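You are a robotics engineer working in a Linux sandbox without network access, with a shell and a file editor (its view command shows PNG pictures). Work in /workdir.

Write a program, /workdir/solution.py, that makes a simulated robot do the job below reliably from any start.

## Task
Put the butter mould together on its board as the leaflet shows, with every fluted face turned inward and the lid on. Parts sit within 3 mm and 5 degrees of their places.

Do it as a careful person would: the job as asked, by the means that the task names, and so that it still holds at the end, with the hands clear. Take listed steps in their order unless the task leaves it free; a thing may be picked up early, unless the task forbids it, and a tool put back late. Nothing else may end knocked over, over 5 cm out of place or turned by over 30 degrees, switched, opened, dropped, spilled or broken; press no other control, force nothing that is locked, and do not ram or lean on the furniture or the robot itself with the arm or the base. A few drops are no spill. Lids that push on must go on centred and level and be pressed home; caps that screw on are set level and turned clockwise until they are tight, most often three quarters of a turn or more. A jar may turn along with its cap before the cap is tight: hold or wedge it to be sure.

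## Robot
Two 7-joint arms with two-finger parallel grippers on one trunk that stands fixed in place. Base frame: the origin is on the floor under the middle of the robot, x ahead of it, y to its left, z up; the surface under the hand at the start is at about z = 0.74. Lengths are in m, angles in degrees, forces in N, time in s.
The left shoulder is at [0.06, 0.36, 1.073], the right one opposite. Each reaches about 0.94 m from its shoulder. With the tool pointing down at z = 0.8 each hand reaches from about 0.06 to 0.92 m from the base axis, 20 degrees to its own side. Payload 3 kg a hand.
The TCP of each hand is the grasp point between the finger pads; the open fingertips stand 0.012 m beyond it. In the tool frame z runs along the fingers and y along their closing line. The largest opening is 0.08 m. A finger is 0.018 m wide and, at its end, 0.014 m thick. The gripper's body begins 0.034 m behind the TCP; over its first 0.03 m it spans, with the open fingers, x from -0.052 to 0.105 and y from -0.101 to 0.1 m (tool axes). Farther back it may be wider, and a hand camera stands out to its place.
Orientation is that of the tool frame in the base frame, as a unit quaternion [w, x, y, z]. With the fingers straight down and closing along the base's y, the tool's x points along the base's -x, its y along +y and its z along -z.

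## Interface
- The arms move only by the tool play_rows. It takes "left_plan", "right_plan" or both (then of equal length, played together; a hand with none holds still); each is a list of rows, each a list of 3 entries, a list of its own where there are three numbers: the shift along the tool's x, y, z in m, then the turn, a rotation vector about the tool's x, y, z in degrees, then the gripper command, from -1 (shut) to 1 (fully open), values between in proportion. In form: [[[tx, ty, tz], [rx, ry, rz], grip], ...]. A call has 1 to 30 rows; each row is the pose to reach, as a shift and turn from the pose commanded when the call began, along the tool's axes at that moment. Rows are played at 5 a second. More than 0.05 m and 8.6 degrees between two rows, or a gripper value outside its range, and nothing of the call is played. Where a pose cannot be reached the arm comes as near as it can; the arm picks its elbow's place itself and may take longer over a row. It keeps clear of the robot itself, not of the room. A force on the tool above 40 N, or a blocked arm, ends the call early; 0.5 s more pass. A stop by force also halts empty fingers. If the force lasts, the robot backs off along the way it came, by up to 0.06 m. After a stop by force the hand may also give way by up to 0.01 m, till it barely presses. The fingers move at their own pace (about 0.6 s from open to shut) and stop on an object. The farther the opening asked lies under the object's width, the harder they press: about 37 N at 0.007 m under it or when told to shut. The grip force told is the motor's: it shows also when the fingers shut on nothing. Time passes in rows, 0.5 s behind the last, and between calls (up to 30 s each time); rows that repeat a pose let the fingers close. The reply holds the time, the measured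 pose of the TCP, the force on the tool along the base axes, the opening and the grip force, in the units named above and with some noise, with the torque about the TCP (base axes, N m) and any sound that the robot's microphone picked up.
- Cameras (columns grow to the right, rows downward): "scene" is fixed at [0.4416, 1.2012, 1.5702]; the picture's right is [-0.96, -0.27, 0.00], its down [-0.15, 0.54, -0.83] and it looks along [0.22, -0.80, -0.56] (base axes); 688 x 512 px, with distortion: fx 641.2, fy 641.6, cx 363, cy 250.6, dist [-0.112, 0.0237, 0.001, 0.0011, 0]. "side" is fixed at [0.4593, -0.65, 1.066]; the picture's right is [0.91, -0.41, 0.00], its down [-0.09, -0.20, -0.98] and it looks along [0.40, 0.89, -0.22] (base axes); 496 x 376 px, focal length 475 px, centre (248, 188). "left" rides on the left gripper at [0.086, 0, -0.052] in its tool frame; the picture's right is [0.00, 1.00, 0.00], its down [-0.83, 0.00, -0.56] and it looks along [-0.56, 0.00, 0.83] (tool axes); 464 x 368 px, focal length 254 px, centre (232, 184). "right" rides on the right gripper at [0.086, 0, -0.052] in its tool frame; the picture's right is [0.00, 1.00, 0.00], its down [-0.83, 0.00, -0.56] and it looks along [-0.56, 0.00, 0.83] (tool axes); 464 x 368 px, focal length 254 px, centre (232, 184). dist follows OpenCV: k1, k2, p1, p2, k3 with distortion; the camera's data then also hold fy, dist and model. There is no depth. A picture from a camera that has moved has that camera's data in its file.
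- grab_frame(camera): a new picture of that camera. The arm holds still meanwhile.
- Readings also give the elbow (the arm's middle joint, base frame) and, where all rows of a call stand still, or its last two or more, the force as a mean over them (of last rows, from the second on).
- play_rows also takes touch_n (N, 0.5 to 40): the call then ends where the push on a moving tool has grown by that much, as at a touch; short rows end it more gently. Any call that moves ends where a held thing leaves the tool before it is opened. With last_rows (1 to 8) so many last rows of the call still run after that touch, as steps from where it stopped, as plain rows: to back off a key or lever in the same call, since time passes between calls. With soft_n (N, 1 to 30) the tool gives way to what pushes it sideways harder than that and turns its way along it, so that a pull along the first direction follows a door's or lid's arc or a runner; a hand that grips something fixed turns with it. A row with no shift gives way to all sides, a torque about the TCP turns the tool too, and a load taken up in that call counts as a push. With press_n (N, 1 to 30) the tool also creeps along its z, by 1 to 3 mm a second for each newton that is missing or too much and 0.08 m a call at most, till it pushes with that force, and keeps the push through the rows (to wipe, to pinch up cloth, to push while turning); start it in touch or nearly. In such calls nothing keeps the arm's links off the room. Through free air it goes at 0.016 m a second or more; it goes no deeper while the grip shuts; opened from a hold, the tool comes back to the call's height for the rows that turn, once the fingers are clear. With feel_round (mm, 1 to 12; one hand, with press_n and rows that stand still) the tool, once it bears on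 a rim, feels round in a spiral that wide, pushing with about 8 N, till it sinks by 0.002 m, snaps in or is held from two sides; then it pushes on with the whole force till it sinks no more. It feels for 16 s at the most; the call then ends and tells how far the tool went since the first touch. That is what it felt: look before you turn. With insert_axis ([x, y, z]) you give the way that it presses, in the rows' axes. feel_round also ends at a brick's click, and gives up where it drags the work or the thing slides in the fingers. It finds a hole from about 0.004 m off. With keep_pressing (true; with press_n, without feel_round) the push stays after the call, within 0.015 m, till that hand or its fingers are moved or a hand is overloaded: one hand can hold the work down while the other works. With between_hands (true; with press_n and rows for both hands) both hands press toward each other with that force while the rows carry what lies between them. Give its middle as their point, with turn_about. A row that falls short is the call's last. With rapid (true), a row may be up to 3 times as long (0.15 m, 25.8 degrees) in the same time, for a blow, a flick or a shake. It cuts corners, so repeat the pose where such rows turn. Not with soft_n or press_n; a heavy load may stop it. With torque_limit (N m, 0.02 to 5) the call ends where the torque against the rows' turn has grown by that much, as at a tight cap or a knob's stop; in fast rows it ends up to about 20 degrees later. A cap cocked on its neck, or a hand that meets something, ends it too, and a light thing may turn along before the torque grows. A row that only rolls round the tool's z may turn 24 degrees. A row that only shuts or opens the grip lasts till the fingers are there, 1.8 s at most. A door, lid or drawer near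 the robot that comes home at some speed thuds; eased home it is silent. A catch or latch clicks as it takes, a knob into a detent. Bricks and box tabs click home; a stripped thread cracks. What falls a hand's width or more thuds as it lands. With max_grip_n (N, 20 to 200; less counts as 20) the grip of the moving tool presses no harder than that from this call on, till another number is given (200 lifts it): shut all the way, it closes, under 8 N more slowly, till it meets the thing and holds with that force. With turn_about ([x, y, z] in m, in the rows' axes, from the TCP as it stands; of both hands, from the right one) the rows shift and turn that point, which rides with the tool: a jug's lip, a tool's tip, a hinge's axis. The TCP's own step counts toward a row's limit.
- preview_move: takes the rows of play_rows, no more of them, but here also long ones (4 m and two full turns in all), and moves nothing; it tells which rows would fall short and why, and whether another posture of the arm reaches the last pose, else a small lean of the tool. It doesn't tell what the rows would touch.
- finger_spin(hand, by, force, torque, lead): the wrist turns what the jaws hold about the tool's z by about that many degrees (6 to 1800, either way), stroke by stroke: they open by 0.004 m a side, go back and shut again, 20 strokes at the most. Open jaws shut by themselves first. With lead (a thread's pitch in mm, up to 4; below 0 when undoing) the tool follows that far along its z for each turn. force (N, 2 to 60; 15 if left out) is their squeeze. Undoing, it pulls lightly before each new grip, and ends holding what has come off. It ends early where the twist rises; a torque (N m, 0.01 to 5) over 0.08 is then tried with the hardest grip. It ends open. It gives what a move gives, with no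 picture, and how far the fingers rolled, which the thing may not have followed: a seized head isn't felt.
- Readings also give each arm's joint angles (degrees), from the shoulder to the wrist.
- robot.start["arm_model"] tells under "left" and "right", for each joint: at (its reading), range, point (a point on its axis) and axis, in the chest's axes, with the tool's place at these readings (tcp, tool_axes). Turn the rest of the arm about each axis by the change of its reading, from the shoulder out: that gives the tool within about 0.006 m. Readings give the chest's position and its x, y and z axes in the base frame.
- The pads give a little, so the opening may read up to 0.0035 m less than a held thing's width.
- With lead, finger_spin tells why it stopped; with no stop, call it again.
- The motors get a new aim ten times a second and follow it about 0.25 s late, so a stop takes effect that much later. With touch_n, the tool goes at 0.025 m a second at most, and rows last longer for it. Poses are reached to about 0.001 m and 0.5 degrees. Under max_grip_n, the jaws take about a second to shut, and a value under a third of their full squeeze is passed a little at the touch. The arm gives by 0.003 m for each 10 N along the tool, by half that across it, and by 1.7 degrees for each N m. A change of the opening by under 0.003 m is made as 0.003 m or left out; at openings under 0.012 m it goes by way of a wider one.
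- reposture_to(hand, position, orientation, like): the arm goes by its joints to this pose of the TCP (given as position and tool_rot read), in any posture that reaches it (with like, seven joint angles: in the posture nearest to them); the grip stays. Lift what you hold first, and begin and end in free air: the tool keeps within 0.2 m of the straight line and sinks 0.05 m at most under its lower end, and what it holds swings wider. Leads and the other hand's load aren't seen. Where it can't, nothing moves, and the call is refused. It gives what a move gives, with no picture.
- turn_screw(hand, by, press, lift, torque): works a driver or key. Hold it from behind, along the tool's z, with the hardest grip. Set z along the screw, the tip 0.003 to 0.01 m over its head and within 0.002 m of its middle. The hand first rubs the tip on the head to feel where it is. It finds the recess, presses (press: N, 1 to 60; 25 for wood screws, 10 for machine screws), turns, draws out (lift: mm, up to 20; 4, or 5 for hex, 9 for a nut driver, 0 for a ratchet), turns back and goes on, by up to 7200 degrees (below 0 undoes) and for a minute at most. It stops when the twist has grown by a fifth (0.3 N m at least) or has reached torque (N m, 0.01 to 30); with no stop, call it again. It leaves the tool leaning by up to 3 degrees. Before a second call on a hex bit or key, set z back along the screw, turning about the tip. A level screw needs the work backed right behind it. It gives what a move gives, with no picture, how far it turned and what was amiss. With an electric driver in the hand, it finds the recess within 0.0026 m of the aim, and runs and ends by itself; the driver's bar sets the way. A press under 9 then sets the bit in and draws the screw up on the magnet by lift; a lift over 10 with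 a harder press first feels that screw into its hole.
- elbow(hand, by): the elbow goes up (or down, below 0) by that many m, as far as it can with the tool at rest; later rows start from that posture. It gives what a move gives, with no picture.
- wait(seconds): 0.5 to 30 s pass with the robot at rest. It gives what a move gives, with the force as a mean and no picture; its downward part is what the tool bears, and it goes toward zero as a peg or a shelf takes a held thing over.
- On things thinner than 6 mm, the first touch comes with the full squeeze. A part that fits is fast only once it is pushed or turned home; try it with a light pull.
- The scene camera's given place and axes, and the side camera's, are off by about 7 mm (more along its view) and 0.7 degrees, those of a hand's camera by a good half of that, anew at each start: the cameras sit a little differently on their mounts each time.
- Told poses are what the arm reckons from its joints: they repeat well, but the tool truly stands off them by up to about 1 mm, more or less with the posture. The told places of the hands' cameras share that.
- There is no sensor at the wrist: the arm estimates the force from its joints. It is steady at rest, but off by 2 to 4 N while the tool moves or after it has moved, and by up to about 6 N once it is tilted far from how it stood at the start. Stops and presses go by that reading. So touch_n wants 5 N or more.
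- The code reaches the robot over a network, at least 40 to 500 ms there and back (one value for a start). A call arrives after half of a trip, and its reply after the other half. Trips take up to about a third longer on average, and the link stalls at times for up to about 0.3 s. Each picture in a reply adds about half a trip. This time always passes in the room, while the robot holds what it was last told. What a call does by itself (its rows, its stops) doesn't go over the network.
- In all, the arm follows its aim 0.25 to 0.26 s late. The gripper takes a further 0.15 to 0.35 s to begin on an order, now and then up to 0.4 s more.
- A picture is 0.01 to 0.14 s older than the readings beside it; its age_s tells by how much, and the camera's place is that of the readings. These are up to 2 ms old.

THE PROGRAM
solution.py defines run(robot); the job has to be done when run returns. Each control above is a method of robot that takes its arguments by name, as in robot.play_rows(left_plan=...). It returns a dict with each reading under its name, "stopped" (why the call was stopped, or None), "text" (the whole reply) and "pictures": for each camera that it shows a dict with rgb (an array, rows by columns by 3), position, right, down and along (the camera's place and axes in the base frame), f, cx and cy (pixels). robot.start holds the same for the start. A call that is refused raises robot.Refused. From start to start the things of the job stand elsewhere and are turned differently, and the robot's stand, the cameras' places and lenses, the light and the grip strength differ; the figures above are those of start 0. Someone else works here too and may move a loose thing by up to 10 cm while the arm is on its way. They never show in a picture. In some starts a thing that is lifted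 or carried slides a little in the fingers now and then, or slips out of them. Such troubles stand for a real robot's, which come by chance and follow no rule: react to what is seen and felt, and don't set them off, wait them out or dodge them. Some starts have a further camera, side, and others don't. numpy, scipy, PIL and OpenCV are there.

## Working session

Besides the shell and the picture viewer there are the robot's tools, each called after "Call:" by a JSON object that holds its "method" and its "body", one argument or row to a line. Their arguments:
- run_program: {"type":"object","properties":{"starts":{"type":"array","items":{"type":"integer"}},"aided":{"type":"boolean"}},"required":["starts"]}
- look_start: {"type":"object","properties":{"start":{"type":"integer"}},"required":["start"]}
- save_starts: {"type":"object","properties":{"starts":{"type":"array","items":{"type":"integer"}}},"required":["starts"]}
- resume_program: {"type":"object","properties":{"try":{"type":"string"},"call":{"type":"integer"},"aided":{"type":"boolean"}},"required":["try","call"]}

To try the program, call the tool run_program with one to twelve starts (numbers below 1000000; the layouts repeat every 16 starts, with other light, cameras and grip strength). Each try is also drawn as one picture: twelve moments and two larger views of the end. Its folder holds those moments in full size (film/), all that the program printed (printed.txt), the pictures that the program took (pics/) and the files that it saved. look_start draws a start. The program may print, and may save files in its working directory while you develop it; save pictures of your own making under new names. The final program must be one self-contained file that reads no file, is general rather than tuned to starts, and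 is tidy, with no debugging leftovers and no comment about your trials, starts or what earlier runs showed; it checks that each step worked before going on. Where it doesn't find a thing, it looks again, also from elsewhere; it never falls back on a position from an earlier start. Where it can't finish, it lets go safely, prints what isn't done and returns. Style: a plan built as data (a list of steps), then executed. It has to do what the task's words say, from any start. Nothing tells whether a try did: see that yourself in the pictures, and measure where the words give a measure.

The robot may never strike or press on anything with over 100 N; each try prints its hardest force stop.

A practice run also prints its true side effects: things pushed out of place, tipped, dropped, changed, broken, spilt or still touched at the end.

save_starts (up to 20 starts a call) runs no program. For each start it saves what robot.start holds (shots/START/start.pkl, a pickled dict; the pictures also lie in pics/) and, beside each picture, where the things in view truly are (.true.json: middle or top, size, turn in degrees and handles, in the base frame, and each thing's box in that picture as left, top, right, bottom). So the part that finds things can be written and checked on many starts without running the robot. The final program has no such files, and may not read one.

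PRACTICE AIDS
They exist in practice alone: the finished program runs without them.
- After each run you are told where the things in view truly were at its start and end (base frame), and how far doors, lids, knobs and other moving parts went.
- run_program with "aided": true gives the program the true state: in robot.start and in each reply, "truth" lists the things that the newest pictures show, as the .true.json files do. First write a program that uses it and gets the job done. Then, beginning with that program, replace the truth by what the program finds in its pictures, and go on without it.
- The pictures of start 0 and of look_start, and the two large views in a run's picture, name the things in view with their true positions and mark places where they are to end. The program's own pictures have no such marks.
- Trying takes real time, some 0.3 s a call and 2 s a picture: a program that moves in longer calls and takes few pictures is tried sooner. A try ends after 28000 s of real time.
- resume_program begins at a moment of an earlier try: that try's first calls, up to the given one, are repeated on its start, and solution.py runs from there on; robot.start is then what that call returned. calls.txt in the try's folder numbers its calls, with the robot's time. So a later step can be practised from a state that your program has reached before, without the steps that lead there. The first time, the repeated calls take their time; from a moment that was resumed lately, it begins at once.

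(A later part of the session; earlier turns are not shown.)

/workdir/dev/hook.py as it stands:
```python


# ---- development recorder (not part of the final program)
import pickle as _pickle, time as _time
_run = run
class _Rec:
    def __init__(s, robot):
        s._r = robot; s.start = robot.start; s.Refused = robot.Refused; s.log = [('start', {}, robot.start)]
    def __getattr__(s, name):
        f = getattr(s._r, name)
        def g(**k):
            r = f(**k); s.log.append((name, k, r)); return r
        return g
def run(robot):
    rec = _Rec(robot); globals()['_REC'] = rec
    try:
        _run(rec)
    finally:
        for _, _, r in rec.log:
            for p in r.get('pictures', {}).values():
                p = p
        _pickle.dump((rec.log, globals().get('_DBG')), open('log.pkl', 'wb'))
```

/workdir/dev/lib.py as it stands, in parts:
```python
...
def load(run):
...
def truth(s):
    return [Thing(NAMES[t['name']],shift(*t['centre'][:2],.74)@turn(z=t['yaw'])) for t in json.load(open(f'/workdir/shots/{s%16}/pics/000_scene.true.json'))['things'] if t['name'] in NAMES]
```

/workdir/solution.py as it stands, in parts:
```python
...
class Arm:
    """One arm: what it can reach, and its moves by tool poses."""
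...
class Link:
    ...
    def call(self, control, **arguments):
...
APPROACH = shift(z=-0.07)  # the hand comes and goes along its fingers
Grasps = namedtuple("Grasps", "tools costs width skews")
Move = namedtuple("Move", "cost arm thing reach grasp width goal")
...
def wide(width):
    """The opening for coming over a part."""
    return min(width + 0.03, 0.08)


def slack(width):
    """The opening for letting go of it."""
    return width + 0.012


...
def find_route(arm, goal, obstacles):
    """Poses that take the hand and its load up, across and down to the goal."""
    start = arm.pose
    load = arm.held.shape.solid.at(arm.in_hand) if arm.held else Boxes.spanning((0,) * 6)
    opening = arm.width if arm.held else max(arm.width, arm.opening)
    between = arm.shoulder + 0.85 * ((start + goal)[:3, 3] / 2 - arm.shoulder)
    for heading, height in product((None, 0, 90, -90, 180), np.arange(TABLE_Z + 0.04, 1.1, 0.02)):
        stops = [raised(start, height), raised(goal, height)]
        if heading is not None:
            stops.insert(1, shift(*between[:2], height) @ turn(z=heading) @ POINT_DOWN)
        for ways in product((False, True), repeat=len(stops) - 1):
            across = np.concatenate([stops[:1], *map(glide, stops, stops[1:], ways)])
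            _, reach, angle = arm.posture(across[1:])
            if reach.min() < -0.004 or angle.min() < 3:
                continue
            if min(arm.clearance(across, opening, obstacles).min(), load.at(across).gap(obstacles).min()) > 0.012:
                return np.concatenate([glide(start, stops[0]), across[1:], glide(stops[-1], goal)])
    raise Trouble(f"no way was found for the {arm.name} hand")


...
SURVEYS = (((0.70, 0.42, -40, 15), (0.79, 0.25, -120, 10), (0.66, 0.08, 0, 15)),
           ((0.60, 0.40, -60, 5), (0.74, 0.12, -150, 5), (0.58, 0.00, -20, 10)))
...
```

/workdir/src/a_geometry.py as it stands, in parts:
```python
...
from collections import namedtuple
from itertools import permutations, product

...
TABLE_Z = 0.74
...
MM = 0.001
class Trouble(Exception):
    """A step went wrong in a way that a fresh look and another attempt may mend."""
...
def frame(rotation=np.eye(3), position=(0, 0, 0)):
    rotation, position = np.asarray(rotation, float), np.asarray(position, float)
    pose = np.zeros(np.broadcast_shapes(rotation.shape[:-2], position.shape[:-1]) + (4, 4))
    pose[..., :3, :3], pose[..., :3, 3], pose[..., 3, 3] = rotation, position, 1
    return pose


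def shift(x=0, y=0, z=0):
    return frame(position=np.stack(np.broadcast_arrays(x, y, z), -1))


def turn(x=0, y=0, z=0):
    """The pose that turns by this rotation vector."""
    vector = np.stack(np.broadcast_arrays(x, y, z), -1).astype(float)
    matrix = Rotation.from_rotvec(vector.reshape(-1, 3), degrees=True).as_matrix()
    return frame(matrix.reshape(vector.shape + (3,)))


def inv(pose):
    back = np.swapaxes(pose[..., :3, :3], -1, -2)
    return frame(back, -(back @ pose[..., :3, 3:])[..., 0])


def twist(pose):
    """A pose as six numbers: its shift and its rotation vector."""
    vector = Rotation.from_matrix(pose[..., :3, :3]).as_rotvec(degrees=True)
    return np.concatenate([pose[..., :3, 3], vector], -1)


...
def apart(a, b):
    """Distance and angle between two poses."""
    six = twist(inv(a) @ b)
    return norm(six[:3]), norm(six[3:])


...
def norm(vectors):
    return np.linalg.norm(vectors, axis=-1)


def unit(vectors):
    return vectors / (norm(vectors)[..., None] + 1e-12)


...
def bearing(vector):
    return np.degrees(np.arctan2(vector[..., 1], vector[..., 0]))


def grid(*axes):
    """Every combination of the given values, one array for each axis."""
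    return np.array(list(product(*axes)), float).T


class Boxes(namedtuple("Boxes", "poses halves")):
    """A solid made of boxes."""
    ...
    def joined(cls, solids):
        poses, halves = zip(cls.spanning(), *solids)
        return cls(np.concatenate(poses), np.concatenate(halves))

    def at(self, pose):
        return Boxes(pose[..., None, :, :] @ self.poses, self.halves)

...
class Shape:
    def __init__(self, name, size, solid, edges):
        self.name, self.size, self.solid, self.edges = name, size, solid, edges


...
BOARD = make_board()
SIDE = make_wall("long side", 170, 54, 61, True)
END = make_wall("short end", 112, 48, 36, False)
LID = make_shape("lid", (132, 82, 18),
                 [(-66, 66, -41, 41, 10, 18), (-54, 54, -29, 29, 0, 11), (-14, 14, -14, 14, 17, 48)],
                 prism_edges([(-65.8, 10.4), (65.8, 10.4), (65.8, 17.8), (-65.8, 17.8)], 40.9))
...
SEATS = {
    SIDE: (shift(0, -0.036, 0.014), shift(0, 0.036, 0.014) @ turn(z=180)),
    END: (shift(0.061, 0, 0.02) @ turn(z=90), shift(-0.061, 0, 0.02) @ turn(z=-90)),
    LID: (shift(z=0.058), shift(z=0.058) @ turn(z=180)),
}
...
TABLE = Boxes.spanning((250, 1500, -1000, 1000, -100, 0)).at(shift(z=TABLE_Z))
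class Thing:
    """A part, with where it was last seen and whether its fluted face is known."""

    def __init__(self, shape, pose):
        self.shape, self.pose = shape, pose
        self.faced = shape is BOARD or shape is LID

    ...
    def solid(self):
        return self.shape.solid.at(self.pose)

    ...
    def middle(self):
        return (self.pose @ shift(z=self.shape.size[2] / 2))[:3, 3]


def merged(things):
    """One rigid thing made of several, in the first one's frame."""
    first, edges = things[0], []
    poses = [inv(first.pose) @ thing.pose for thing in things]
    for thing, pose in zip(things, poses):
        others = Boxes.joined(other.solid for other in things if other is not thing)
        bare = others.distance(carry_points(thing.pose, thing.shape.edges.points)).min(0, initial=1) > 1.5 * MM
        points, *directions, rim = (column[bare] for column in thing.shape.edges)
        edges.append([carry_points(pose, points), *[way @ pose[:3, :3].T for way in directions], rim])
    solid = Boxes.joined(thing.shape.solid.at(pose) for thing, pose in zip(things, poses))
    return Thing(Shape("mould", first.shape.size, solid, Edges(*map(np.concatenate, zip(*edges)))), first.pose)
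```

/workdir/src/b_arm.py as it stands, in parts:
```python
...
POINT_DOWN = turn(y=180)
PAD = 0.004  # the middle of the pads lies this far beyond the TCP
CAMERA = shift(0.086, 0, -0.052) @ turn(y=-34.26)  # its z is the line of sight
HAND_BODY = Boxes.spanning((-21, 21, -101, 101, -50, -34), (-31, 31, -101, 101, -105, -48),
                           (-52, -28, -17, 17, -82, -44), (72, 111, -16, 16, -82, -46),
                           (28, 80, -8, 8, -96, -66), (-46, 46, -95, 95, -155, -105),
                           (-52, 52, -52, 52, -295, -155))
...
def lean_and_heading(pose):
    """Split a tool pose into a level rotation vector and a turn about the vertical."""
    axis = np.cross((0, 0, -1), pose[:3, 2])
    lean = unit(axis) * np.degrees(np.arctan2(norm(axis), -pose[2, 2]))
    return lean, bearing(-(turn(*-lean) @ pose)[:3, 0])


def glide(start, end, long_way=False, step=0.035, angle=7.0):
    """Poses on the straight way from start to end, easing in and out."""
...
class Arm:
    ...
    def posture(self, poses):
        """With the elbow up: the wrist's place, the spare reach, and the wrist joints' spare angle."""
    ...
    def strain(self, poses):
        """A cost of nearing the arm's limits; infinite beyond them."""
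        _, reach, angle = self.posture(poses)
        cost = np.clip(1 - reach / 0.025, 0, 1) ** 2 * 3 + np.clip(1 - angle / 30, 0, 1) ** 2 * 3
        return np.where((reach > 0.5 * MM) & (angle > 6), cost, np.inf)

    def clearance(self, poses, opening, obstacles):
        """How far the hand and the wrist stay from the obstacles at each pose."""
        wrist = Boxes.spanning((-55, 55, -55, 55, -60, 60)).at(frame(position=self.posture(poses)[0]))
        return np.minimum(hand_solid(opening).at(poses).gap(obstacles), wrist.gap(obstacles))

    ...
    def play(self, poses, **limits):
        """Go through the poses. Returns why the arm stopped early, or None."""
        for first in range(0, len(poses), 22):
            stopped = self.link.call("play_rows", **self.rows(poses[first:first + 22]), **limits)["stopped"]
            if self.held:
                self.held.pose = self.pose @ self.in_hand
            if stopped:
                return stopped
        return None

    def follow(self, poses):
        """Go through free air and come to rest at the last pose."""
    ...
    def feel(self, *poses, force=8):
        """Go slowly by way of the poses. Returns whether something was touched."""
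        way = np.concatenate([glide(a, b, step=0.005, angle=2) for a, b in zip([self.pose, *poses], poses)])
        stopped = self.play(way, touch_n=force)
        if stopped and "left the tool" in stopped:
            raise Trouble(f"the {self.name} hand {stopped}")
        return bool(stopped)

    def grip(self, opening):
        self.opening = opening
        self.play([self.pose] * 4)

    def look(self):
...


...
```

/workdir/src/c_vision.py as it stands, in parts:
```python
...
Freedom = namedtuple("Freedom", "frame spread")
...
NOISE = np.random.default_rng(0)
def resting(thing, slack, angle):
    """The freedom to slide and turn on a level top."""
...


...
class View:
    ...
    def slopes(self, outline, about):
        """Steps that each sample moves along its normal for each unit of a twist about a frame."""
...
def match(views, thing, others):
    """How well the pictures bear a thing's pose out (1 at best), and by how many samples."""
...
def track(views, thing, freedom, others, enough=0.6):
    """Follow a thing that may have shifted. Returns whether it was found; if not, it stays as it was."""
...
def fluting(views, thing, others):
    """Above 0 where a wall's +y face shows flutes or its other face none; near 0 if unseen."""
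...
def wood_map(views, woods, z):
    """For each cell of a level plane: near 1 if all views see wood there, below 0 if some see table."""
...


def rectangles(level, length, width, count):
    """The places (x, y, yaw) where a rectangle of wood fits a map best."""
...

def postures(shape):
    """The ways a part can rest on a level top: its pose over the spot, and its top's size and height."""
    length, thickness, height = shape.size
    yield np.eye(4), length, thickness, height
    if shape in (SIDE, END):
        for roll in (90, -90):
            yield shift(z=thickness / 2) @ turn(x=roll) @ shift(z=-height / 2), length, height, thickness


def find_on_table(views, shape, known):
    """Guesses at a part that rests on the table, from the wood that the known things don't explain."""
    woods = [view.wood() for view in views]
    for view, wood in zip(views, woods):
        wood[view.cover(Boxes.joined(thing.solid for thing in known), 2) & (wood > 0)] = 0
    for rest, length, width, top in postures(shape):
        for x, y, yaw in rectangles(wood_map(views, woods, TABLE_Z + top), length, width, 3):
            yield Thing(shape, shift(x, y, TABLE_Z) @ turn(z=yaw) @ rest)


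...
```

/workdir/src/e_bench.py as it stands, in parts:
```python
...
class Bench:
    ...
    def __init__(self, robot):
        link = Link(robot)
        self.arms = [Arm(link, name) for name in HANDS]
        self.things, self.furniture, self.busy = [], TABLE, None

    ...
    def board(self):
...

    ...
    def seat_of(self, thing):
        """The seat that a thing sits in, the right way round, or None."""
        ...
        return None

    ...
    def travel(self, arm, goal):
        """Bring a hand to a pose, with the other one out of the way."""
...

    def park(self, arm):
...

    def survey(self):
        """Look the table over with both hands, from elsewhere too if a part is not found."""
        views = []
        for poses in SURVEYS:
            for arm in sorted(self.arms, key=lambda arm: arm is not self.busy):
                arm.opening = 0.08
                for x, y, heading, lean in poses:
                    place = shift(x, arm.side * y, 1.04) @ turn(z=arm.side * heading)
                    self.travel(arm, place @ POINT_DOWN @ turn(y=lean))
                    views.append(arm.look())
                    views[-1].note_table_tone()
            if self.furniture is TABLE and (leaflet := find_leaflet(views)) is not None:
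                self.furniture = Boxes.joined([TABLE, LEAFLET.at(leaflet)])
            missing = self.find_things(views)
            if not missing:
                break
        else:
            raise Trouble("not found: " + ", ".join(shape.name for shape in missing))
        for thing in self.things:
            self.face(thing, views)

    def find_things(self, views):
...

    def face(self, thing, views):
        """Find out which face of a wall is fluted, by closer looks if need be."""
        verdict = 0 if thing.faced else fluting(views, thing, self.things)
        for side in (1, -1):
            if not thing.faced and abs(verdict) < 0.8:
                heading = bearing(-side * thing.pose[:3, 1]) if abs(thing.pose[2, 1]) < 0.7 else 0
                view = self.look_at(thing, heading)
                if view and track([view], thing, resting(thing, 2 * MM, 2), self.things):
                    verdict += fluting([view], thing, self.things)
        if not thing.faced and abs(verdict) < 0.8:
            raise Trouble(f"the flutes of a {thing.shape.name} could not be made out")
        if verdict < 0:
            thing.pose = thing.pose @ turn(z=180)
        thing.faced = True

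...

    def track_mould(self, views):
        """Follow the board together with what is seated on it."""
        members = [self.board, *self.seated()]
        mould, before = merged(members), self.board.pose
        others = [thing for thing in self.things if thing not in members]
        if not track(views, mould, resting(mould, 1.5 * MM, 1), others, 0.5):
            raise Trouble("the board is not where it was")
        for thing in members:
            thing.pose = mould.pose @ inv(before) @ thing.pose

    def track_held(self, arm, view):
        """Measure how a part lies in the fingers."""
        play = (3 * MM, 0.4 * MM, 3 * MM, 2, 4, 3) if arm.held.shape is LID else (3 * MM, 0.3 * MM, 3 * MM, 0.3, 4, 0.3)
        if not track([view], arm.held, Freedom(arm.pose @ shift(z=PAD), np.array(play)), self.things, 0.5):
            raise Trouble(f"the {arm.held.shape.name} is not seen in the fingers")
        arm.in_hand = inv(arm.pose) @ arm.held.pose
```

```bash
cd /workdir && cat > src/d_planning.py <<'EOF'
# ---------------------------------------------------------------- planning

APPROACH = shift(z=-0.07)  # the hand comes and goes along its fingers

# Tool poses in a part's frame. A skew (lean, swing) is a misalignment that the closing jaws take out.
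Grasps = namedtuple("Grasps", "tools costs width skews")
Holds = namedtuple("Holds", "arm thing tools reaches costs width")
Move = namedtuple("Move", "cost arm thing tool reach width goal")


def make_grasps(shape, pads, costs, width, leans=(0,), swings=(0,)):
    tools = pads @ POINT_DOWN @ shift(z=-PAD)
    sound = np.isfinite(costs) & (HAND_BODY.at(tools).gap(shape.solid) > 3 * MM)
    return Grasps(tools[sound], costs[sound], width, grid(leans, swings).T)


def wall_grasps(shape, notch_x, notch_roll):
    """A wall by its two faces, from either long edge; and by its two long edges, from either face."""
    height, tilts = shape.size[2], np.arange(-10, 61, 5)
    along, depth, tilt, flip, roll = grid(np.arange(-44, 45, 5.5), (9, 13), tilts, (0, 180), (0, 180))
    pads = (shift(z=height / 2) @ turn(x=roll) @ turn(z=flip) @ shift(along * MM, 0, height / 2 - depth * MM)
            @ turn(y=tilt))
    costs = abs(along + 5.5) / 20 + abs(tilt - 10) / 25 + (13 - depth) / 8
    costs[(roll == notch_roll) & (abs(along) > notch_x - 15)] = np.inf
    yield make_grasps(shape, pads, costs, 0.012, (0, 10, -10, 20, -20, 30, -30), (0, 15, -15, 30, -30))
    along, rise, tilt, flip, roll = grid(np.arange(-45, 46, 9), (2, 4, 6, 8), tilts, (0, 180), (90, -90))
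    pads = shift(z=height / 2) @ turn(x=roll) @ turn(z=flip) @ shift(along * MM, 0, rise * MM) @ turn(y=tilt)
    costs = np.where(abs(along) > notch_x - 15, np.inf, 1 + rise / 3 + abs(tilt) / 50)
    yield make_grasps(shape, pads, costs, height, swings=(0, 12, -12))


def lid_grasps():
    """The lid by its knob."""
    heading, tilt = grid(np.arange(0, 360, 10), np.arange(0, 51, 5))
    yield make_grasps(LID, shift(z=0.04) @ turn(z=heading) @ turn(y=tilt), tilt / 20, 0.028)


GRASPS = {SIDE: [*wall_grasps(SIDE, 61, 0)], END: [*wall_grasps(END, 36, 180)], LID: [*lid_grasps()]}


def wide(width):
    """The opening for coming over a part."""
    return min(width + 0.03, 0.08)


def slack(width):
    """The opening for letting go of it."""
    return min(width + 0.012, 0.08)


def work_cost(arm, tools, opening, obstacles, costs):
    """Add what it costs to work at each tool pose, for want of reach and of room."""
    costs = np.where(tools[:, 2, 2] < -0.45, costs, np.inf)
    for pose in (tools, tools @ APPROACH, shift(z=0.06) @ tools):
        open_ = np.isfinite(costs)
        costs[open_] += arm.strain(pose[open_])
    for pose in (tools, tools @ shift(z=-0.025)):
        open_ = np.isfinite(costs)
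        gap = arm.clearance(pose[open_], opening, obstacles)
        costs[open_] += np.where(gap > 1.5 * MM, 2 * np.clip(1 - gap / 0.012, 0, 1) ** 2, np.inf)
    return costs


def find_holds(arm, thing, grasps, obstacles):
    """The grasps that an arm can get on a thing as it lies, each with the tool pose to reach for."""
    around, square = Boxes.joined([obstacles, thing.solid]), thing.pose @ grasps.tools
    pads = frame(position=(square @ shift(z=PAD))[:, :3, 3])
    level = unit(np.cross(square[:, :3, 1], (0, 0, 1)))
    best, reaches = np.full(len(square), np.inf), square.copy()
    for lean, swing in grasps.skews:
        tools = pads @ turn(z=swing) @ turn(*lean * level.T) @ inv(pads) @ square
        price = abs(lean) / 6 + abs(swing) / 10
        costs = work_cost(arm, tools, wide(grasps.width), around, np.where(best > price + 1, price, np.inf))
        reaches[costs < best], best = tools[costs < best], np.minimum(best, costs)
    got = np.isfinite(best)
    return Holds(arm, thing, grasps.tools[got], inv(thing.pose) @ reaches[got], (best + grasps.costs)[got],
                 grasps.width)


def best_move(all_holds, goals, obstacles):
    """The cheapest move with any of the holds to any of the goals, or None."""
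    moves = []
    for (arm, thing, tools, reaches, costs, width), goal in product(all_holds, goals):
        costs = work_cost(arm, goal @ tools, slack(width), obstacles, costs)
        if np.isfinite(costs).any():
            best = costs.argmin()
            moves.append(Move(costs[best], arm, thing, tools[best], reaches[best], width, goal))
    return min(moves, key=lambda move: move.cost, default=None)


def lowest_heights(arm, way, obstacles):
    """Heights along a way at which the hand and its load pass just clear of everything, with easy slopes."""
    heights = np.arange(TABLE_Z + (0.04 if arm.held else 0.14), 1.12, 0.01)
    needed = np.full(len(way), np.inf)
    for height in heights:
        blocked = np.isinf(needed)
        poses = shift(z=height - way[blocked, 2, 3]) @ way[blocked]
        gap = arm.clearance(poses, max(arm.width, arm.opening), obstacles)
        if arm.held:
            gap = np.minimum(gap, arm.held.shape.solid.at(poses @ arm.in_hand).gap(obstacles))
        needed[blocked] = np.where(gap > 0.014, height, np.inf)
    needed[[0, -1]] = np.maximum(needed[[0, -1]], way[[0, -1], 2, 3])
    rows = np.arange(len(way))
    return (needed - 0.02 * np.maximum(abs(rows[:, None] - rows) - 1, 0)).max(1)


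def find_route(arm, goal, obstacles):
    """Poses that take the hand to the goal: directly, or else by way of a nearer place."""
    start, pace = arm.pose, 0.022 if arm.held else 0.035
    between = arm.shoulder + 0.85 * ((start + goal)[:3, 3] / 2 - arm.shoulder)
    for detour in [[], *[[shift(*between) @ turn(z=heading) @ POINT_DOWN] for heading in (0, 90, -90, 180)]]:
        stops = [start, *detour, goal]
        for long_ways in product((False, True), repeat=len(stops) - 1):
            way = np.concatenate([stops[:1], *map(glide, stops, stops[1:], long_ways, repeat(pace))])
            if arm.posture(way[1:])[2].min() < 3:
                continue
            heights = lowest_heights(arm, way, obstacles)
            if np.isfinite(heights).all():
                way[:, 2, 3] = heights if arm.held else np.maximum(heights, way[:, 2, 3])
                _, reach, angle = arm.posture(way[1:])
                if reach.min() > -0.004 and angle.min() > 3:
                    return np.concatenate([glide(start, way[0]), way[1:], glide(way[-1], goal)])
    raise Trouble(f"no way was found for the {arm.name} hand")


def viewpoint(arm, target, heading, obstacles):
    """The cost and the tool pose of a good slanting look at a point, near the heading given."""
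    swing, dip, distance = grid(range(-40, 41, 20), (45, 55, 65, 75), (0.18, 0.22, 0.27, 0.32))
    tools = (shift(*target) @ turn(z=heading + swing) @ POINT_DOWN @ turn(y=dip - 90) @ shift(z=-distance)
             @ inv(CAMERA))
    costs = arm.strain(tools) + abs(abs(swing) - 20) / 20 + abs(dip - 55) / 15 + distance / 0.05
    costs[(arm.clearance(tools, 0.08, obstacles) < 0.02) | (tools[:, 2, 3] < TABLE_Z + 0.12)] = np.inf
    return costs.min(), tools[costs.argmin()]


EOF
python3 - <<'EOF'
p='/workdir/src/a_geometry.py'; s=open(p).read()
s=s.replace("from itertools import permutations, product","from itertools import product, repeat")
s=s.replace('''        return (self.pose @ shift(z=self.shape.size[2] / 2))[:3, 3]
''','''        return (self.pose @ shift(z=self.shape.size[2] / 2))[:3, 3]

    @property
    def on_table(self):
        """Whether it rests squarely on the table."""
        up = abs(self.pose[2, :3])
        return up.max() > 0.998 and self.middle[2] - self.shape.size[up.argmax()] / 2 < TABLE_Z + 3 * MM


def rests(shape):
    """The ways that a part can rest on a level top, the handiest first: upright, on end, flat."""
    if shape not in (SIDE, END):
        return [np.eye(4)]
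    length, thickness, height = shape.size
    middle = shift(z=-height / 2)
    return [np.eye(4), *[shift(z=length / 2) @ turn(y=pitch) @ middle for pitch in (90, -90)],
            *[shift(z=thickness / 2) @ turn(x=roll) @ middle for roll in (90, -90)]]
''')
open(p,'w').write(s)

p='/workdir/src/c_vision.py'; s=open(p).read()
a=s.index('def postures(shape)'); b=s.index('def find_on_table')
s=s[:a]+s[b:]
s=s.replace('''    for rest, length, width, top in postures(shape):
        for x, y, yaw in rectangles(wood_map(views, woods, TABLE_Z + top), length, width, 3):
''','''    for rest in rests(shape):
        length, width, top = abs(rest[:3, :3]) @ shape.size
        for x, y, yaw in rectangles(wood_map(views, woods, TABLE_Z + top), length, width, 3):
''')
open(p,'w').write(s)

p='/workdir/src/b_arm.py'; s=open(p).read()
s=s.replace('''            if self.held:
                self.held.pose = self.pose @ self.in_hand
            if stopped:
''','''            if self.held:
                part, part.pose = self.held, self.pose @ self.in_hand
                if self.width < 0.005 or "left the tool" in (stopped or ""):
                    self.held = None
                    raise Trouble(f"the {part.shape.name} slipped out of the {self.name} hand")
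            if stopped:
''')
s=s.replace('''        stopped = self.play(way, touch_n=force)
        if stopped and "left the tool" in stopped:
            raise Trouble(f"the {self.name} hand {stopped}")
        return bool(stopped)
''','''        return bool(self.play(way, touch_n=force))
''')
open(p,'w').write(s)
EOF
cat > src/f_work.py <<'EOF'
# ---------------------------------------------------------------- the work

def into_groove(toward):
    """A long side's way into its groove: one corner first, then up against the walls, then upright."""
    sx, sy = np.where(toward[:2] < 0, -1, 1)
    corner = shift(sx * 0.085, sy * 0.006)
    stages = ((-2.5, -2.5, 12, 2, 10), (-2.5, -2.5, 3.8, 2, 10), (1.5, 1, 3.3, 2, 10), (1.3, 0.5, 1, 2, 6),
              (1, 0.5, 0.5, 0, 3), (0.7, 0.5, -1.5, 0, 0))
    return [corner @ shift(sx * x * MM, sy * y * MM, z * MM) @ turn(-sy * roll, sx * pitch) @ inv(corner)
            for x, y, z, pitch, roll in stages]


def straight_down(depth):
    return lambda toward: [shift(z=depth + 0.006), shift(z=-0.003)]


# A step is done when so many parts of its shape are seated. Its entry gives the part's poses
# on the way in, from the seat.
Step = namedtuple("Step", "task shape count entry")
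PLAN = (
    Step("stand the first long side in its groove", SIDE, 1, into_groove),
    Step("stand the second long side in its groove", SIDE, 2, into_groove),
    Step("lap the first short end over the sides", END, 1, straight_down(0.048)),
    Step("lap the second short end over the sides", END, 2, straight_down(0.048)),
    Step("put the lid on", LID, 1, straight_down(0.01)),
)
MOST_MOVES = 24


class Fitter(Bench):
    """Carries out the plan's steps."""

    def steps_left(self):
        shapes = [thing.shape for thing in self.seated()]
        return [step for step in PLAN if shapes.count(step.shape) < step.count]

    def advance(self, step):
        """Make one move: a part into its seat for this step, or else into a handier place."""
        seated = self.seated()
        loose = [thing for thing in self.things if thing.shape is not BOARD and thing not in seated]
        strays = sorted((thing for thing in loose if not thing.on_table), key=lambda thing: -thing.middle[2])
        for things in [*[[stray] for stray in strays], [thing for thing in loose if thing.shape is step.shape]]:
            for thing in things:
                self.face(thing)
            seats = [self.board.pose @ seat for seat in SEATS[step.shape] if things[0].shape is step.shape
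                     and not any(seat is self.seat_of(thing) for thing in seated)]
            move = self.choose(things, seats)
            if move:
                break
        else:
            raise Trouble(f"no grasp was found for a {step.shape.name}")
        print("MOVE", move.arm.name, move.thing.shape.name, round(move.cost, 1), move.width, end=" ")
        self.take(move)
        if any(move.goal is seat for seat in seats):
            self.seat(move.arm, inv(self.board.pose) @ move.goal, step.entry)
            self.inspect(move.thing)
        else:
            print("STAGE", move.goal[:3, 2].round())
            self.set_down(move.arm, move.goal)

    def holds(self, thing, obstacles):
        return [find_holds(arm, thing, grasps, obstacles) for arm in self.arms for grasps in GRASPS[thing.shape]]

    def choose(self, things, seats):
        """The best move of one of the things to a seat or, failing that, to a stop on the way."""
        holds = {thing: self.holds(thing, self.obstacles(thing)) for thing in things}
        moves = [best_move(holds[thing], seats, self.obstacles(thing)) for thing in things if thing.faced]
        if any(moves):
            return min(filter(None, moves), key=lambda move: move.cost)
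        for thing in things:
            if move := self.stopover(thing, holds[thing], seats, rests(thing.shape)):
                return move
        return None

    def stopover(self, thing, holds, seats, ways_to_rest):
        """A move to a free spot from which the part can be got further; None if there is none."""
        obstacles = self.obstacles(thing)
        for level, rest in enumerate(ways_to_rest):
            moves = filter(None, (best_move(holds, [spot], obstacles) for spot in self.free_spots(thing, rest)))
            for move in sorted(islice(moves, 8), key=lambda move: move.cost)[:4]:
                onward = self.holds(Thing(thing.shape, move.goal), obstacles)
                if (best_move(onward, seats, obstacles) or not (seats or level)
                        or self.stopover(thing, onward, seats, ways_to_rest[:level])):
                    return move
        return None

    def free_spots(self, thing, rest):
        """Some poses on the open table, near both the part and the board."""
        x, y, yaw = grid(np.arange(0.45, 0.8, 0.05), np.arange(-0.45, 0.46, 0.05), range(0, 360, 30))
        spots = shift(x, y, TABLE_Z) @ turn(z=yaw) @ rest
        others = Boxes.joined(other.solid for other in self.things if other is not thing)
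        room = Boxes(thing.shape.solid.poses, thing.shape.solid.halves + 0.045)
        spots = spots[room.at(spots).gap(others) > 0]
        way = sum(norm(spots[:, :3, 3] - place) for place in (thing.middle, self.board.middle, (0.5, 0, TABLE_Z)))
        return spots[np.argsort(way + NOISE.normal(0, 0.06, len(way)))[:40]]

    def take(self, move):
        """Come over a part, make sure of it by eye, grip it and lift it."""
        arm, thing = move.arm, move.thing
        arm.opening = wide(move.width)
        self.travel(arm, thing.pose @ move.reach @ APPROACH)
        for _ in range(3):
            if not track([arm.look()], thing, resting(thing, 2 * MM, 2), self.things, 0.5):
                raise Trouble(f"the {thing.shape.name} is not where it was")
            reach = thing.pose @ move.reach
            distance, angle = apart(arm.pose, reach)
            if distance < 2.5 * MM and angle < 3:
                break
            if arm.feel(reach @ shift(z=-min(distance, 0.04)), reach):
                raise Trouble(f"the {arm.name} hand touched something on its way to the {thing.shape.name}")
        arm.grip(0)
        if not -0.004 < arm.width - move.width < 0.002:
            raise Trouble(f"the fingers closed to {arm.width / MM:.0f} mm on the {thing.shape.name}")
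        arm.held, arm.in_hand = thing, inv(move.tool)
        arm.follow(glide(arm.pose, shift(z=0.015) @ arm.pose))

    def seat(self, arm, seat, entry):
        """Bring the held part into its seat, pushing gently, and let go."""
        thing = arm.held
        way_in = seat @ entry((inv(self.board.pose @ seat) @ [*arm.shoulder, 1])[:3])
        above = shift(z=way_in[0, 2, 3] + 0.008 - seat[2, 3]) @ seat
        for _ in range(4):
            self.travel(arm, self.board.pose @ above @ inv(arm.in_hand))
            view = arm.look()
            self.track_held(arm, view)
            self.track_mould([view])
            first, *rest = self.board.pose @ way_in @ inv(arm.in_hand)
            arm.follow(glide(arm.pose, first))
            touched = arm.feel(*rest, force=10)
            error = twist(inv(self.board.pose @ seat) @ thing.pose)
            print("SEAT", touched, (error * ([1e3] * 3 + [1] * 3)).round(1)[:3], end=" ")
            if error[2] < 1.8 * MM and norm(error[3:]) < 3:
                return self.let_go(arm)
            arm.follow(glide(arm.pose, shift(z=above[2, 3] - seat[2, 3] - error[2]) @ arm.pose))
        raise Trouble(f"the {thing.shape.name} did not go into its seat")

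    def set_down(self, arm, spot):
        """Stand the held part on the table."""
        thing = arm.held
        self.travel(arm, shift(z=0.02) @ spot @ inv(arm.in_hand))
        self.track_held(arm, arm.look())
        arm.feel(*shift(z=[0.008, -0.002]) @ spot @ inv(arm.in_hand), force=6)
        self.let_go(arm)
        thing.pose = spot

    def let_go(self, arm):
        arm.held = None
        arm.grip(max(arm.opening, slack(arm.width)))
        arm.follow(glide(arm.pose, arm.pose @ APPROACH))

    def inspect(self, thing):
        """Check by eye that a part sits in its seat, with its flutes inward."""
        facing = bearing(-thing.pose[:3, 1])
        view = self.look_at(thing.middle, facing) or self.look_at(thing.middle, facing + 180)
        if not view:
            raise Trouble(f"the {thing.shape.name} could not be looked at")
        self.track_mould([view])
        found = track([view], thing, Freedom(thing.pose, np.array([MM, MM, 2 * MM, 2, 1, 1])), self.things, 0.5)
        if thing.shape is not LID and fluting([view], thing, self.things) < -0.5:
            thing.pose = thing.pose @ turn(z=180)
        print("INSPECT", [(twist(inv(self.board.pose @ seat) @ thing.pose) * ([1e3] * 3 + [1] * 3)).round(1)[:3] for seat in SEATS[thing.shape] if apart(self.board.pose @ seat, thing.pose)[1] < 90], round(match([view], thing, self.things)[0], 2))
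        if not found or self.seat_of(thing) is None:
            raise Trouble(f"the {thing.shape.name} does not sit right")

    def free_hands(self):
        """Put down what is still held and back away."""
        for arm in self.arms:
            if arm.held:
                thing, tools = arm.held, inv(arm.in_hand)[None]
                holds = [Holds(arm, thing, tools, tools, np.zeros(1), arm.width)]
                spots = [spot for rest in rests(thing.shape) for spot in self.free_spots(thing, rest)]
                move = next(filter(None, (best_move(holds, [spot], self.obstacles(thing)) for spot in spots)), None)
                if move:
                    self.travel(arm, shift(z=0.02) @ move.goal @ tools[0])
                arm.feel(shift(z=TABLE_Z - arm.pose[2, 3]) @ arm.pose, force=6)
            if arm.pose[2, 3] < TABLE_Z + 0.2:
                self.let_go(arm)


def run(robot):
    fitter, shaken = Fitter(robot), True
    for _ in range(MOST_MOVES):
        try:
            if shaken:
                fitter.free_hands()
                fitter.survey()
            shaken = False
            if not fitter.steps_left():
                break
            fitter.advance(fitter.steps_left()[0])
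        except Trouble as trouble:
            print(f"Looking again: {trouble}.")
            shaken = True
    fitter.free_hands()
    for arm in fitter.arms:
        fitter.park(arm)
    for step in fitter.steps_left():
        print(f"Not done: {step.task}.")
EOF
python3 - <<'EOF'
p='/workdir/src/a_geometry.py'; s=open(p).read()
s=s.replace("from itertools import product, repeat","from itertools import islice, product, repeat"); open(p,'w').write(s)
p='/workdir/src/e_bench.py'; s=open(p).read()
a=s.index('    def face(self'); b=s.index('    def track_mould')
s=s[:a]+'''    def face(self, thing):
        """Find out which face of a wall is fluted, by closer looks if the survey doesn't show it."""
        if thing.faced:
            return
        verdict = fluting(self.views, thing, self.things)
        for side in (1, -1):
            if abs(verdict) < 0.8:
                view = self.look_at(thing.middle, bearing(-side * thing.pose[:3, 1]))
                if view and track([view], thing, resting(thing, 2 * MM, 2), self.things):
                    verdict += fluting([view], thing, self.things)
        if abs(verdict) >= 0.8:
            thing.pose, thing.faced = thing.pose @ turn(z=0 if verdict > 0 else 180), True

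    def look_at(self, target, heading):
        """A slanting picture of a point, by the hand that gets there best; None if neither does."""
        options = [(*viewpoint(arm, target, heading, self.obstacles()), arm) for arm in self.arms]
        cost, tool, arm = min(options, key=lambda option: option[0] + 3 * (option[2] is not self.busy))
        if not np.isfinite(cost):
            return None
        arm.opening = 0.08
        self.travel(arm, tool)
        return arm.look()

'''+s[b:]
s=s.replace('''        for thing in self.things:
            self.face(thing, views)
''','''        self.views = views
''')
s=s.replace("self.things, self.furniture, self.busy = [], TABLE, None","self.things, self.views, self.furniture, self.busy = [], [], TABLE, None")
s=s.replace('''        if not track([view], arm.held, Freedom''','''        was = arm.held.pose
        if not track([view], arm.held, Freedom''').replace('''        arm.in_hand = inv(arm.pose) @ arm.held.pose
''','''        arm.in_hand = inv(arm.pose) @ arm.held.pose
        print("HELD", (twist(inv(was) @ arm.held.pose) * ([1e3] * 3 + [1] * 3)).round(1), end=" ")
''')
open(p,'w').write(s)
EOF
cat > dev/t_plan.py <<'EOF'
exec(open('/workdir/dev/lib.py').read())
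print({k.name:[len(g.tools) for g in v] for k,v in GRASPS.items()})
def setp(arm,T):
    q=Rotation.from_matrix(T[:3,:3]).as_quat(); arm.link.readings[arm.name+'_tool_rot']=[q[3],*q[:3]]; arm.link.readings[arm.name+'_position']=T[:3,3]
flat=os.environ.get('FLAT')
for s in map(int,sys.argv[1:]):
    class R: start=pickle.load(open(f'shots/{s}/start.pkl','rb'))
    F=Fitter(R); F.things=[Thing(t.shape,t.pose@turn(z=180)) for t in truth(s)]
    for t in F.things: t.faced=True
    if flat:
        for t in (F.things[2],F.things[3]): t.pose=t.pose@rests(t.shape)[3+s%2]
    out=[]; t0=time.time()
    while (st:=F.steps_left()) and len(out)<14:
        step=st[0]; seated=F.seated()
        loose=[t for t in F.things if t.shape is step.shape and t not in seated]
        goals=[F.board.pose@se for se in SEATS[step.shape] if not any(se is F.seat_of(t) for t in seated)]
        m=F.choose(loose,goals)
        if not m: out.append('NONE'); break
        ms=any(m.goal is g for g in goals)
        a=m.arm; take=m.thing.pose@m.reach; put=m.goal@m.tool
        sk=apart(m.reach,m.tool)[1]
        try:
            setp(a,shift(.45,a.side*.55,1.05)@POINT_DOWN); a.held=None; a.opening=wide(m.width); a.link.readings[a.name+'_width']=a.opening
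            r1=find_route(a,take@APPROACH,F.obstacles())
            setp(a,shift(z=.015)@take); a.held=m.thing; a.in_hand=inv(m.tool); a.link.readings[a.name+'_width']=m.width; a.opening=0
            r2=find_route(a,shift(z={SIDE:.02,END:.062,LID:.024}[step.shape] if ms else .02)@put,F.obstacles(m.thing))
            assert max(max(apart(x,y)[0]/.05,apart(x,y)[1]/8.6) for r in (r1,r2) for x,y in zip(r,r[1:]))<1
            rr=f'{len(r1)},{len(r2)}@{r2[:,2,3].max()-.74:.2f}'
        except Trouble as e: rr='NOROUTE'
        a.held=None
        out.append(f"{'' if ms else 'ST'+str(abs(m.goal[2,:3]).argmax())+' '}{step.shape.name[:2]} {a.name[0]} c{m.cost:.1f} t{norm(lean_and_heading(put)[0]):.0f} sk{sk:.0f} {rr}")
        m.thing.pose=m.goal
    print(s,' | '.join(out),f'{time.time()-t0:.0f}s',flush=True)
EOF
export OMP_NUM_THREADS=1; (python3 dev/t_plan.py 0 1 2 3 4 5 6 7 > /tmp/a.txt 2>&1 & FLAT=1 timeout 500 python3 dev/t_plan.py 8 9 10 11 12 13 > /tmp/b.txt 2>&1; wait; cat /tmp/a.txt /tmp/b.txt)
```

```text
{'long side': [1246, 1992], 'short end': [1030, 1012], 'lid': [396]}
0 lo l c0.0 t10 sk0 18,18@0.09 | lo l c3.4 t10 sk20 26,19@0.13 | sh l c0.0 t10 sk0 24,15@0.13 | sh l c13.2 t40 sk30 39,51@0.15 | li l c0.0 t0 sk0 16,18@0.13 3s
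1 lo r c0.4 t5 sk0 19,19@0.11 | ST2 lo l c0.0 t10 sk0 19,14@0.07 | lo r c5.5 t10 sk20 29,18@0.14 | sh r c0.0 t10 sk0 17,35@0.13 | sh l c0.3 t15 sk0 20,32@0.13 | li l c0.8 t15 sk0 30,18@0.13 4s
2 lo l c0.6 t5 sk0 19,16@0.08 | lo r c1.9 t15 sk10 19,19@0.08 | sh l c0.0 t10 sk0 18,14@0.13 | sh r c6.1 t40 sk0 27,45@0.15 | li l c5.9 t40 sk0 38,50@0.15 3s
3 lo l c0.0 t10 sk0 18,29@0.11 | lo r c0.2 t5 sk0 18,16@0.13 | sh l c0.0 t10 sk0 21,14@0.13 | sh r c6.6 t0 sk25 25,29@0.13 | li l c7.1 t45 sk0 50,51@0.16 3s
4 lo l c0.0 t10 sk0 15,18@0.08 | lo r c0.8 t10 sk0 21,18@0.13 | sh l c0.0 t10 sk0 25,17@0.13 | sh l c10.9 t15 sk42 45,37@0.13 | li l c0.0 t0 sk0 29,35@0.13 3s
5 lo l c0.0 t10 sk0 17,15@0.09 | lo r c0.6 t5 sk0 20,15@0.13 | sh l c0.0 t10 sk0 25,13@0.13 | sh l c7.3 t30 sk20 32,44@0.15 | li l c0.0 t0 sk0 18,20@0.13 3s
6 lo l c0.0 t10 sk0 20,34@0.09 | lo r c4.5 t35 sk0 26,44@0.21 | sh r c0.0 t10 sk0 20,18@0.13 | sh l c1.0 t0 sk0 18,17@0.13 | li l c0.8 t15 sk0 31,20@0.13 3s
7 lo l c0.0 t10 sk0 20,26@0.09 | lo r c1.6 t10 sk0 19,32@0.09 | sh l c0.0 t10 sk0 24,21@0.13 | sh r c5.1 t25 sk20 26,20@0.13 | li l c0.3 t5 sk0 31,23@0.13 3s
{'long side': [1246, 1992], 'short end': [1030, 1012], 'lid': [396]}
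8 lo l c0.2 t10 sk0 21,33@0.10 | ST0 lo r c5.6 t60 sk0 27,19@0.13 | ST2 lo r c5.3 t30 sk30 22,17@0.12 | lo l c2.3 t30 sk0 26,44@0.15 | sh l c0.0 t10 sk0 30,11@0.13 | ST0 sh r c5.8 t55 sk0 25,32@0.10 | sh l c13.4 t40 sk36 NOROUTE | li l c7.3 t40 sk0 46,54@0.17 7s
9 lo l c0.0 t10 sk0 23,18@0.09 | ST0 lo r c5.6 t60 sk0 25,21@0.11 | lo r c11.2 t40 sk32 38,23@0.15 | sh l c0.0 t10 sk0 19,14@0.13 | NONE 6s
10 lo l c0.3 t15 sk0 22,38@0.09 | ST1 lo r c6.3 t0 sk0 23,14@0.05 | ST0 lo r c5.6 t60 sk0 33,21@0.15 | lo r c10.6 t40 sk32 20,28@0.15 | sh l c0.2 t15 sk0 22,22@0.13 | ST0 sh r c5.8 t55 sk0 27,19@0.10 | ST2 sh l c3.7 t55 sk0 25,30@0.11 | sh l c0.0 t10 sk0 23,38@0.13 | li l c0.2 t5 sk0 20,32@0.13 11s
11 lo l c0.0 t10 sk0 19,14@0.08 | ST0 lo r c5.6 t60 sk0 29,58@0.13 | lo r c1.6 t30 sk0 26,29@0.10 | sh l c0.0 t10 sk0 16,16@0.13 | ST0 sh r c5.8 t55 sk0 26,47@0.10 | ST2 sh l c4.1 t60 sk0 26,21@0.12 | sh l c0.0 t10 sk0 21,17@0.13 | li l c5.7 t45 sk0 36,19@0.13 8s
12 lo r c0.8 t10 sk0 27,29@0.12 | ST0 lo r c5.6 t60 sk0 29,21@0.11 | ST2 lo l c6.9 t45 sk10 25,25@0.15 | lo l c10.5 t45 sk30 35,59@0.16 | sh l c0.4 t15 sk0 21,43@0.13 | ST0 sh l c5.8 t55 sk0 34,54@0.10 | ST2 sh r c4.4 t60 sk0 34,53@0.11 | sh r c1.2 t10 sk0 21,19@0.13 | li l c2.7 t30 sk0 38,20@0.13 10s
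13 lo l c0.0 t10 sk0 16,25@0.11 | ST0 lo r c5.7 t60 sk0 31,49@0.15 | lo r c4.9 t30 sk30 22,33@0.17 | sh l c0.0 t10 sk0 20,24@0.13 | ST0 sh l c7.9 t45 sk12 41,59@0.10 | ST2 sh l c13.8 t60 sk42 33,39@0.16 | sh l c0.1 t10 sk0 20,43@0.13 | li l c0.0 t0 sk0 18,27@0.13 9s
```

```bash
cd /workdir && python3 - <<'EOF'
p='/workdir/src/a_geometry.py'; s=open(p).read()
a=s.index('def rests(shape)'); b=s.index('def merged')
s=s[:a]+'''def rests(shape):
    """The ways that a part can rest on a level top, the handiest kind first: upright, on end, flat."""
    if shape not in (SIDE, END):
        return [turn(z=[0])]
    length, thickness, height = shape.size
    middle = shift(z=-height / 2)
    return [turn(z=[0]), shift(z=length / 2) @ turn(y=[90, -90]) @ middle,
            shift(z=thickness / 2) @ turn(x=[90, -90]) @ middle]


'''+s[b:]
s=s.replace('''    def __init__(self, shape, pose):
        self.shape, self.pose = shape, pose
        self.faced = shape is BOARD or shape is LID''','''    def __init__(self, shape, pose, faced=False):
        self.shape, self.pose = shape, pose
        self.faced = faced or shape in (BOARD, LID)''')
open(p,'w').write(s)
p='/workdir/src/c_vision.py'; s=open(p).read()
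s=s.replace("    for rest in rests(shape):\n        length, width, top","    for rest in np.concatenate(rests(shape)):\n        length, width, top")
open(p,'w').write(s)

p='/workdir/src/f_work.py'; s=open(p).read()
a=s.index('    def holds(self'); b=s.index('    def take(self')
s=s[:a]+'''    def choose(self, thing, seats, kinds_of_rest, obstacles, tries=10):
        """The first move of the best way to a seat, with stops on the table if need be; or None."""
        holds = [find_holds(arm, thing, grasps, obstacles) for arm in self.arms for grasps in GRASPS[thing.shape]]
        move = best_move(holds, seats, obstacles) if thing.faced else None
        for kind, kind_of_rest in enumerate(kinds_of_rest):
            if move:
                break
            options = []
            for first in islice(self.moves_aside(holds, kind_of_rest, obstacles), tries):
                rested = Thing(thing.shape, first.goal, faced=True)
                onward = self.choose(rested, seats, kinds_of_rest[:kind], obstacles, 2) if seats or kind else first
                if onward:
                    options.append(first._replace(cost=first.cost + onward.cost + STOP_COST))
            move = cheapest(options)
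        return move

    def moves_aside(self, holds, kind_of_rest, obstacles):
        """Moves to open spots of the table, those near both the part and the board first."""
        thing = holds[0].thing
        x, y, yaw = grid(np.arange(0.45, 0.8, 0.05), np.arange(-0.45, 0.46, 0.05), range(0, 360, 30))
        spots = ((shift(x, y, TABLE_Z) @ turn(z=yaw))[:, None] @ kind_of_rest).reshape(-1, 4, 4)
        room = Boxes(thing.shape.solid.poses, thing.shape.solid.halves + 0.04)
        spots = spots[room.at(shift(z=0.041) @ spots).gap(obstacles) > 0]
        way = sum(norm(spots[:, :3, 3] - place) for place in (thing.middle, self.board.middle, (0.5, 0, TABLE_Z)))
        for spot in spots[np.argsort(way + NOISE.normal(0, 0.06, len(way)))[:60]]:
            if move := best_move(holds, [spot], obstacles):
                yield move

'''+s[b:]
s=s.replace("            move = self.choose(things, seats)\n","            move = cheapest(self.choose(thing, seats, rests(thing.shape), self.obstacles(thing)) for thing in things)\n")
s=s.replace('''                spots = [spot for rest in rests(thing.shape) for spot in self.free_spots(thing, rest)]
                move = next(filter(None, (best_move(holds, [spot], self.obstacles(thing)) for spot in spots)), None)
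''','''                move = next((move for kind in rests(thing.shape)
                             for move in self.moves_aside(holds, kind, self.obstacles(thing))), None)
''')
s=s.replace("MOST_MOVES = 24\n","MOST_MOVES = 24\nSTOP_COST = 15\n")
open(p,'w').write(s)
p='/workdir/src/d_planning.py'; s=open(p).read()
s=s.replace('''    return min(moves, key=lambda move: move.cost, default=None)
''','''    return cheapest(moves)
''').replace('''def best_move(all''','''def cheapest(moves):
    return min(filter(None, moves), key=lambda move: move.cost, default=None)


def best_move(all''')
open(p,'w').write(s)
p='/workdir/dev/t_plan.py'; s=open(p).read()
s=s.replace("rests(t.shape)[3+s%2]","rests(t.shape)[2][s%2]").replace("m=F.choose(loose,goals)","m=cheapest(F.choose(t,goals,rests(t.shape),F.obstacles(t)) for t in loose)")
open(p,'w').write(s)
EOF
cat > dev/dropdata.py <<'EOF'


# ---- dev: let a part go in mid-carry, then record pictures
def run(robot):
    rng=np.random.default_rng(int(robot.start['pictures']['left']['rgb'].sum()))
    K=int(rng.choice([1,2,2,3,3,4,4,5,5])); frac=rng.uniform(.55,1); count=[0]; where=[None]
    follow=Arm.follow
    def f(self,poses):
        if self.held and len(poses)>8:
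            count[0]+=1
            if count[0]==K:
                n=int(frac*len(poses)); rows=self.rows(poses[:n+2])
                head=max(0,n+2-22)
                if head:
                    self.play(poses[:head][:22]); 
                    if head>22: self.play(poses[22:head])
                    rows=self.rows(poses[head:n+2])
                for r in rows[self.name+'_plan'][-4:]: r[2]=(self.width+.008)/.04-1
                self.link.call('play_rows',**rows); self.opening=self.width
                self.held.pose=self.pose@self.in_hand; self.held=None
                raise Trouble(f'SIM DROP carry {K} at {frac:.2f}')
        follow(self,poses)
    Arm.follow=f
    F=Fitter(robot); F.survey()
    try:
        while F.steps_left(): F.advance(F.steps_left()[0])
    except Trouble as t: print(t)
    p=F.busy.pose[:3,3].copy(); p[2]=.77
    globals()['_DBG']=dict(things=[(t.shape.name,t.pose,t.faced) for t in F.things],mounts={a.name:a.camera.mount for a in F.arms},tones={a.name:a.camera.tones for a in F.arms},call=len(_REC.log),p=p,furniture=tuple(F.furniture))
    F.free_hands()
    for arm in sorted(F.arms,key=lambda a:a is not F.busy):
        arm.opening=.08
        for x,y,heading,lean in SURVEYS[0]:
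            F.travel(arm,shift(x,arm.side*y,1.04)@turn(z=arm.side*heading)@POINT_DOWN@turn(y=lean)); arm.look()
    for h in (0,120,-120):
        F.look_at(p,h)
EOF
cat src/[a-z]_*.py dev/dropdata.py dev/hook.py > solution.py;  FLAT=1 timeout 500 python3 dev/t_plan.py 8 12 13
```

```text
{'long side': [1246, 1992], 'short end': [1030, 1012], 'lid': [396]}
8 lo l c0.2 t10 sk0 21,33@0.10 | ST0 lo r c22.9 t60 sk0 22,42@0.15 | lo l c2.3 t30 sk0 30,43@0.13 | sh l c0.0 t10 sk0 30,11@0.13 | ST0 sh r c32.5 t55 sk0 25,32@0.10 | sh l c11.7 t40 sk30 29,29@0.13 | li l c7.3 t40 sk0 46,54@0.17 37s
12 lo r c0.8 t10 sk0 27,29@0.12 | ST0 lo r c39.2 t60 sk12 22,37@0.11 | lo l c17.2 t45 sk36 30,47@0.15 | sh l c0.4 t15 sk0 21,43@0.13 | ST0 sh l c26.9 t40 sk0 NOROUTE | sh r c5.7 t40 sk0 32,50@0.15 | li l c2.7 t30 sk0 38,20@0.13 37s
13 lo l c0.0 t10 sk0 16,25@0.11 | ST0 lo r c22.3 t60 sk0 31,61@0.17 | lo r c1.6 t30 sk0 26,37@0.12 | sh l c0.0 t10 sk0 20,24@0.13 | ST0 sh l c31.6 t45 sk12 41,25@0.08 | sh r c8.7 t40 sk30 29,23@0.15 | li l c0.0 t0 sk0 18,27@0.13 32s
```

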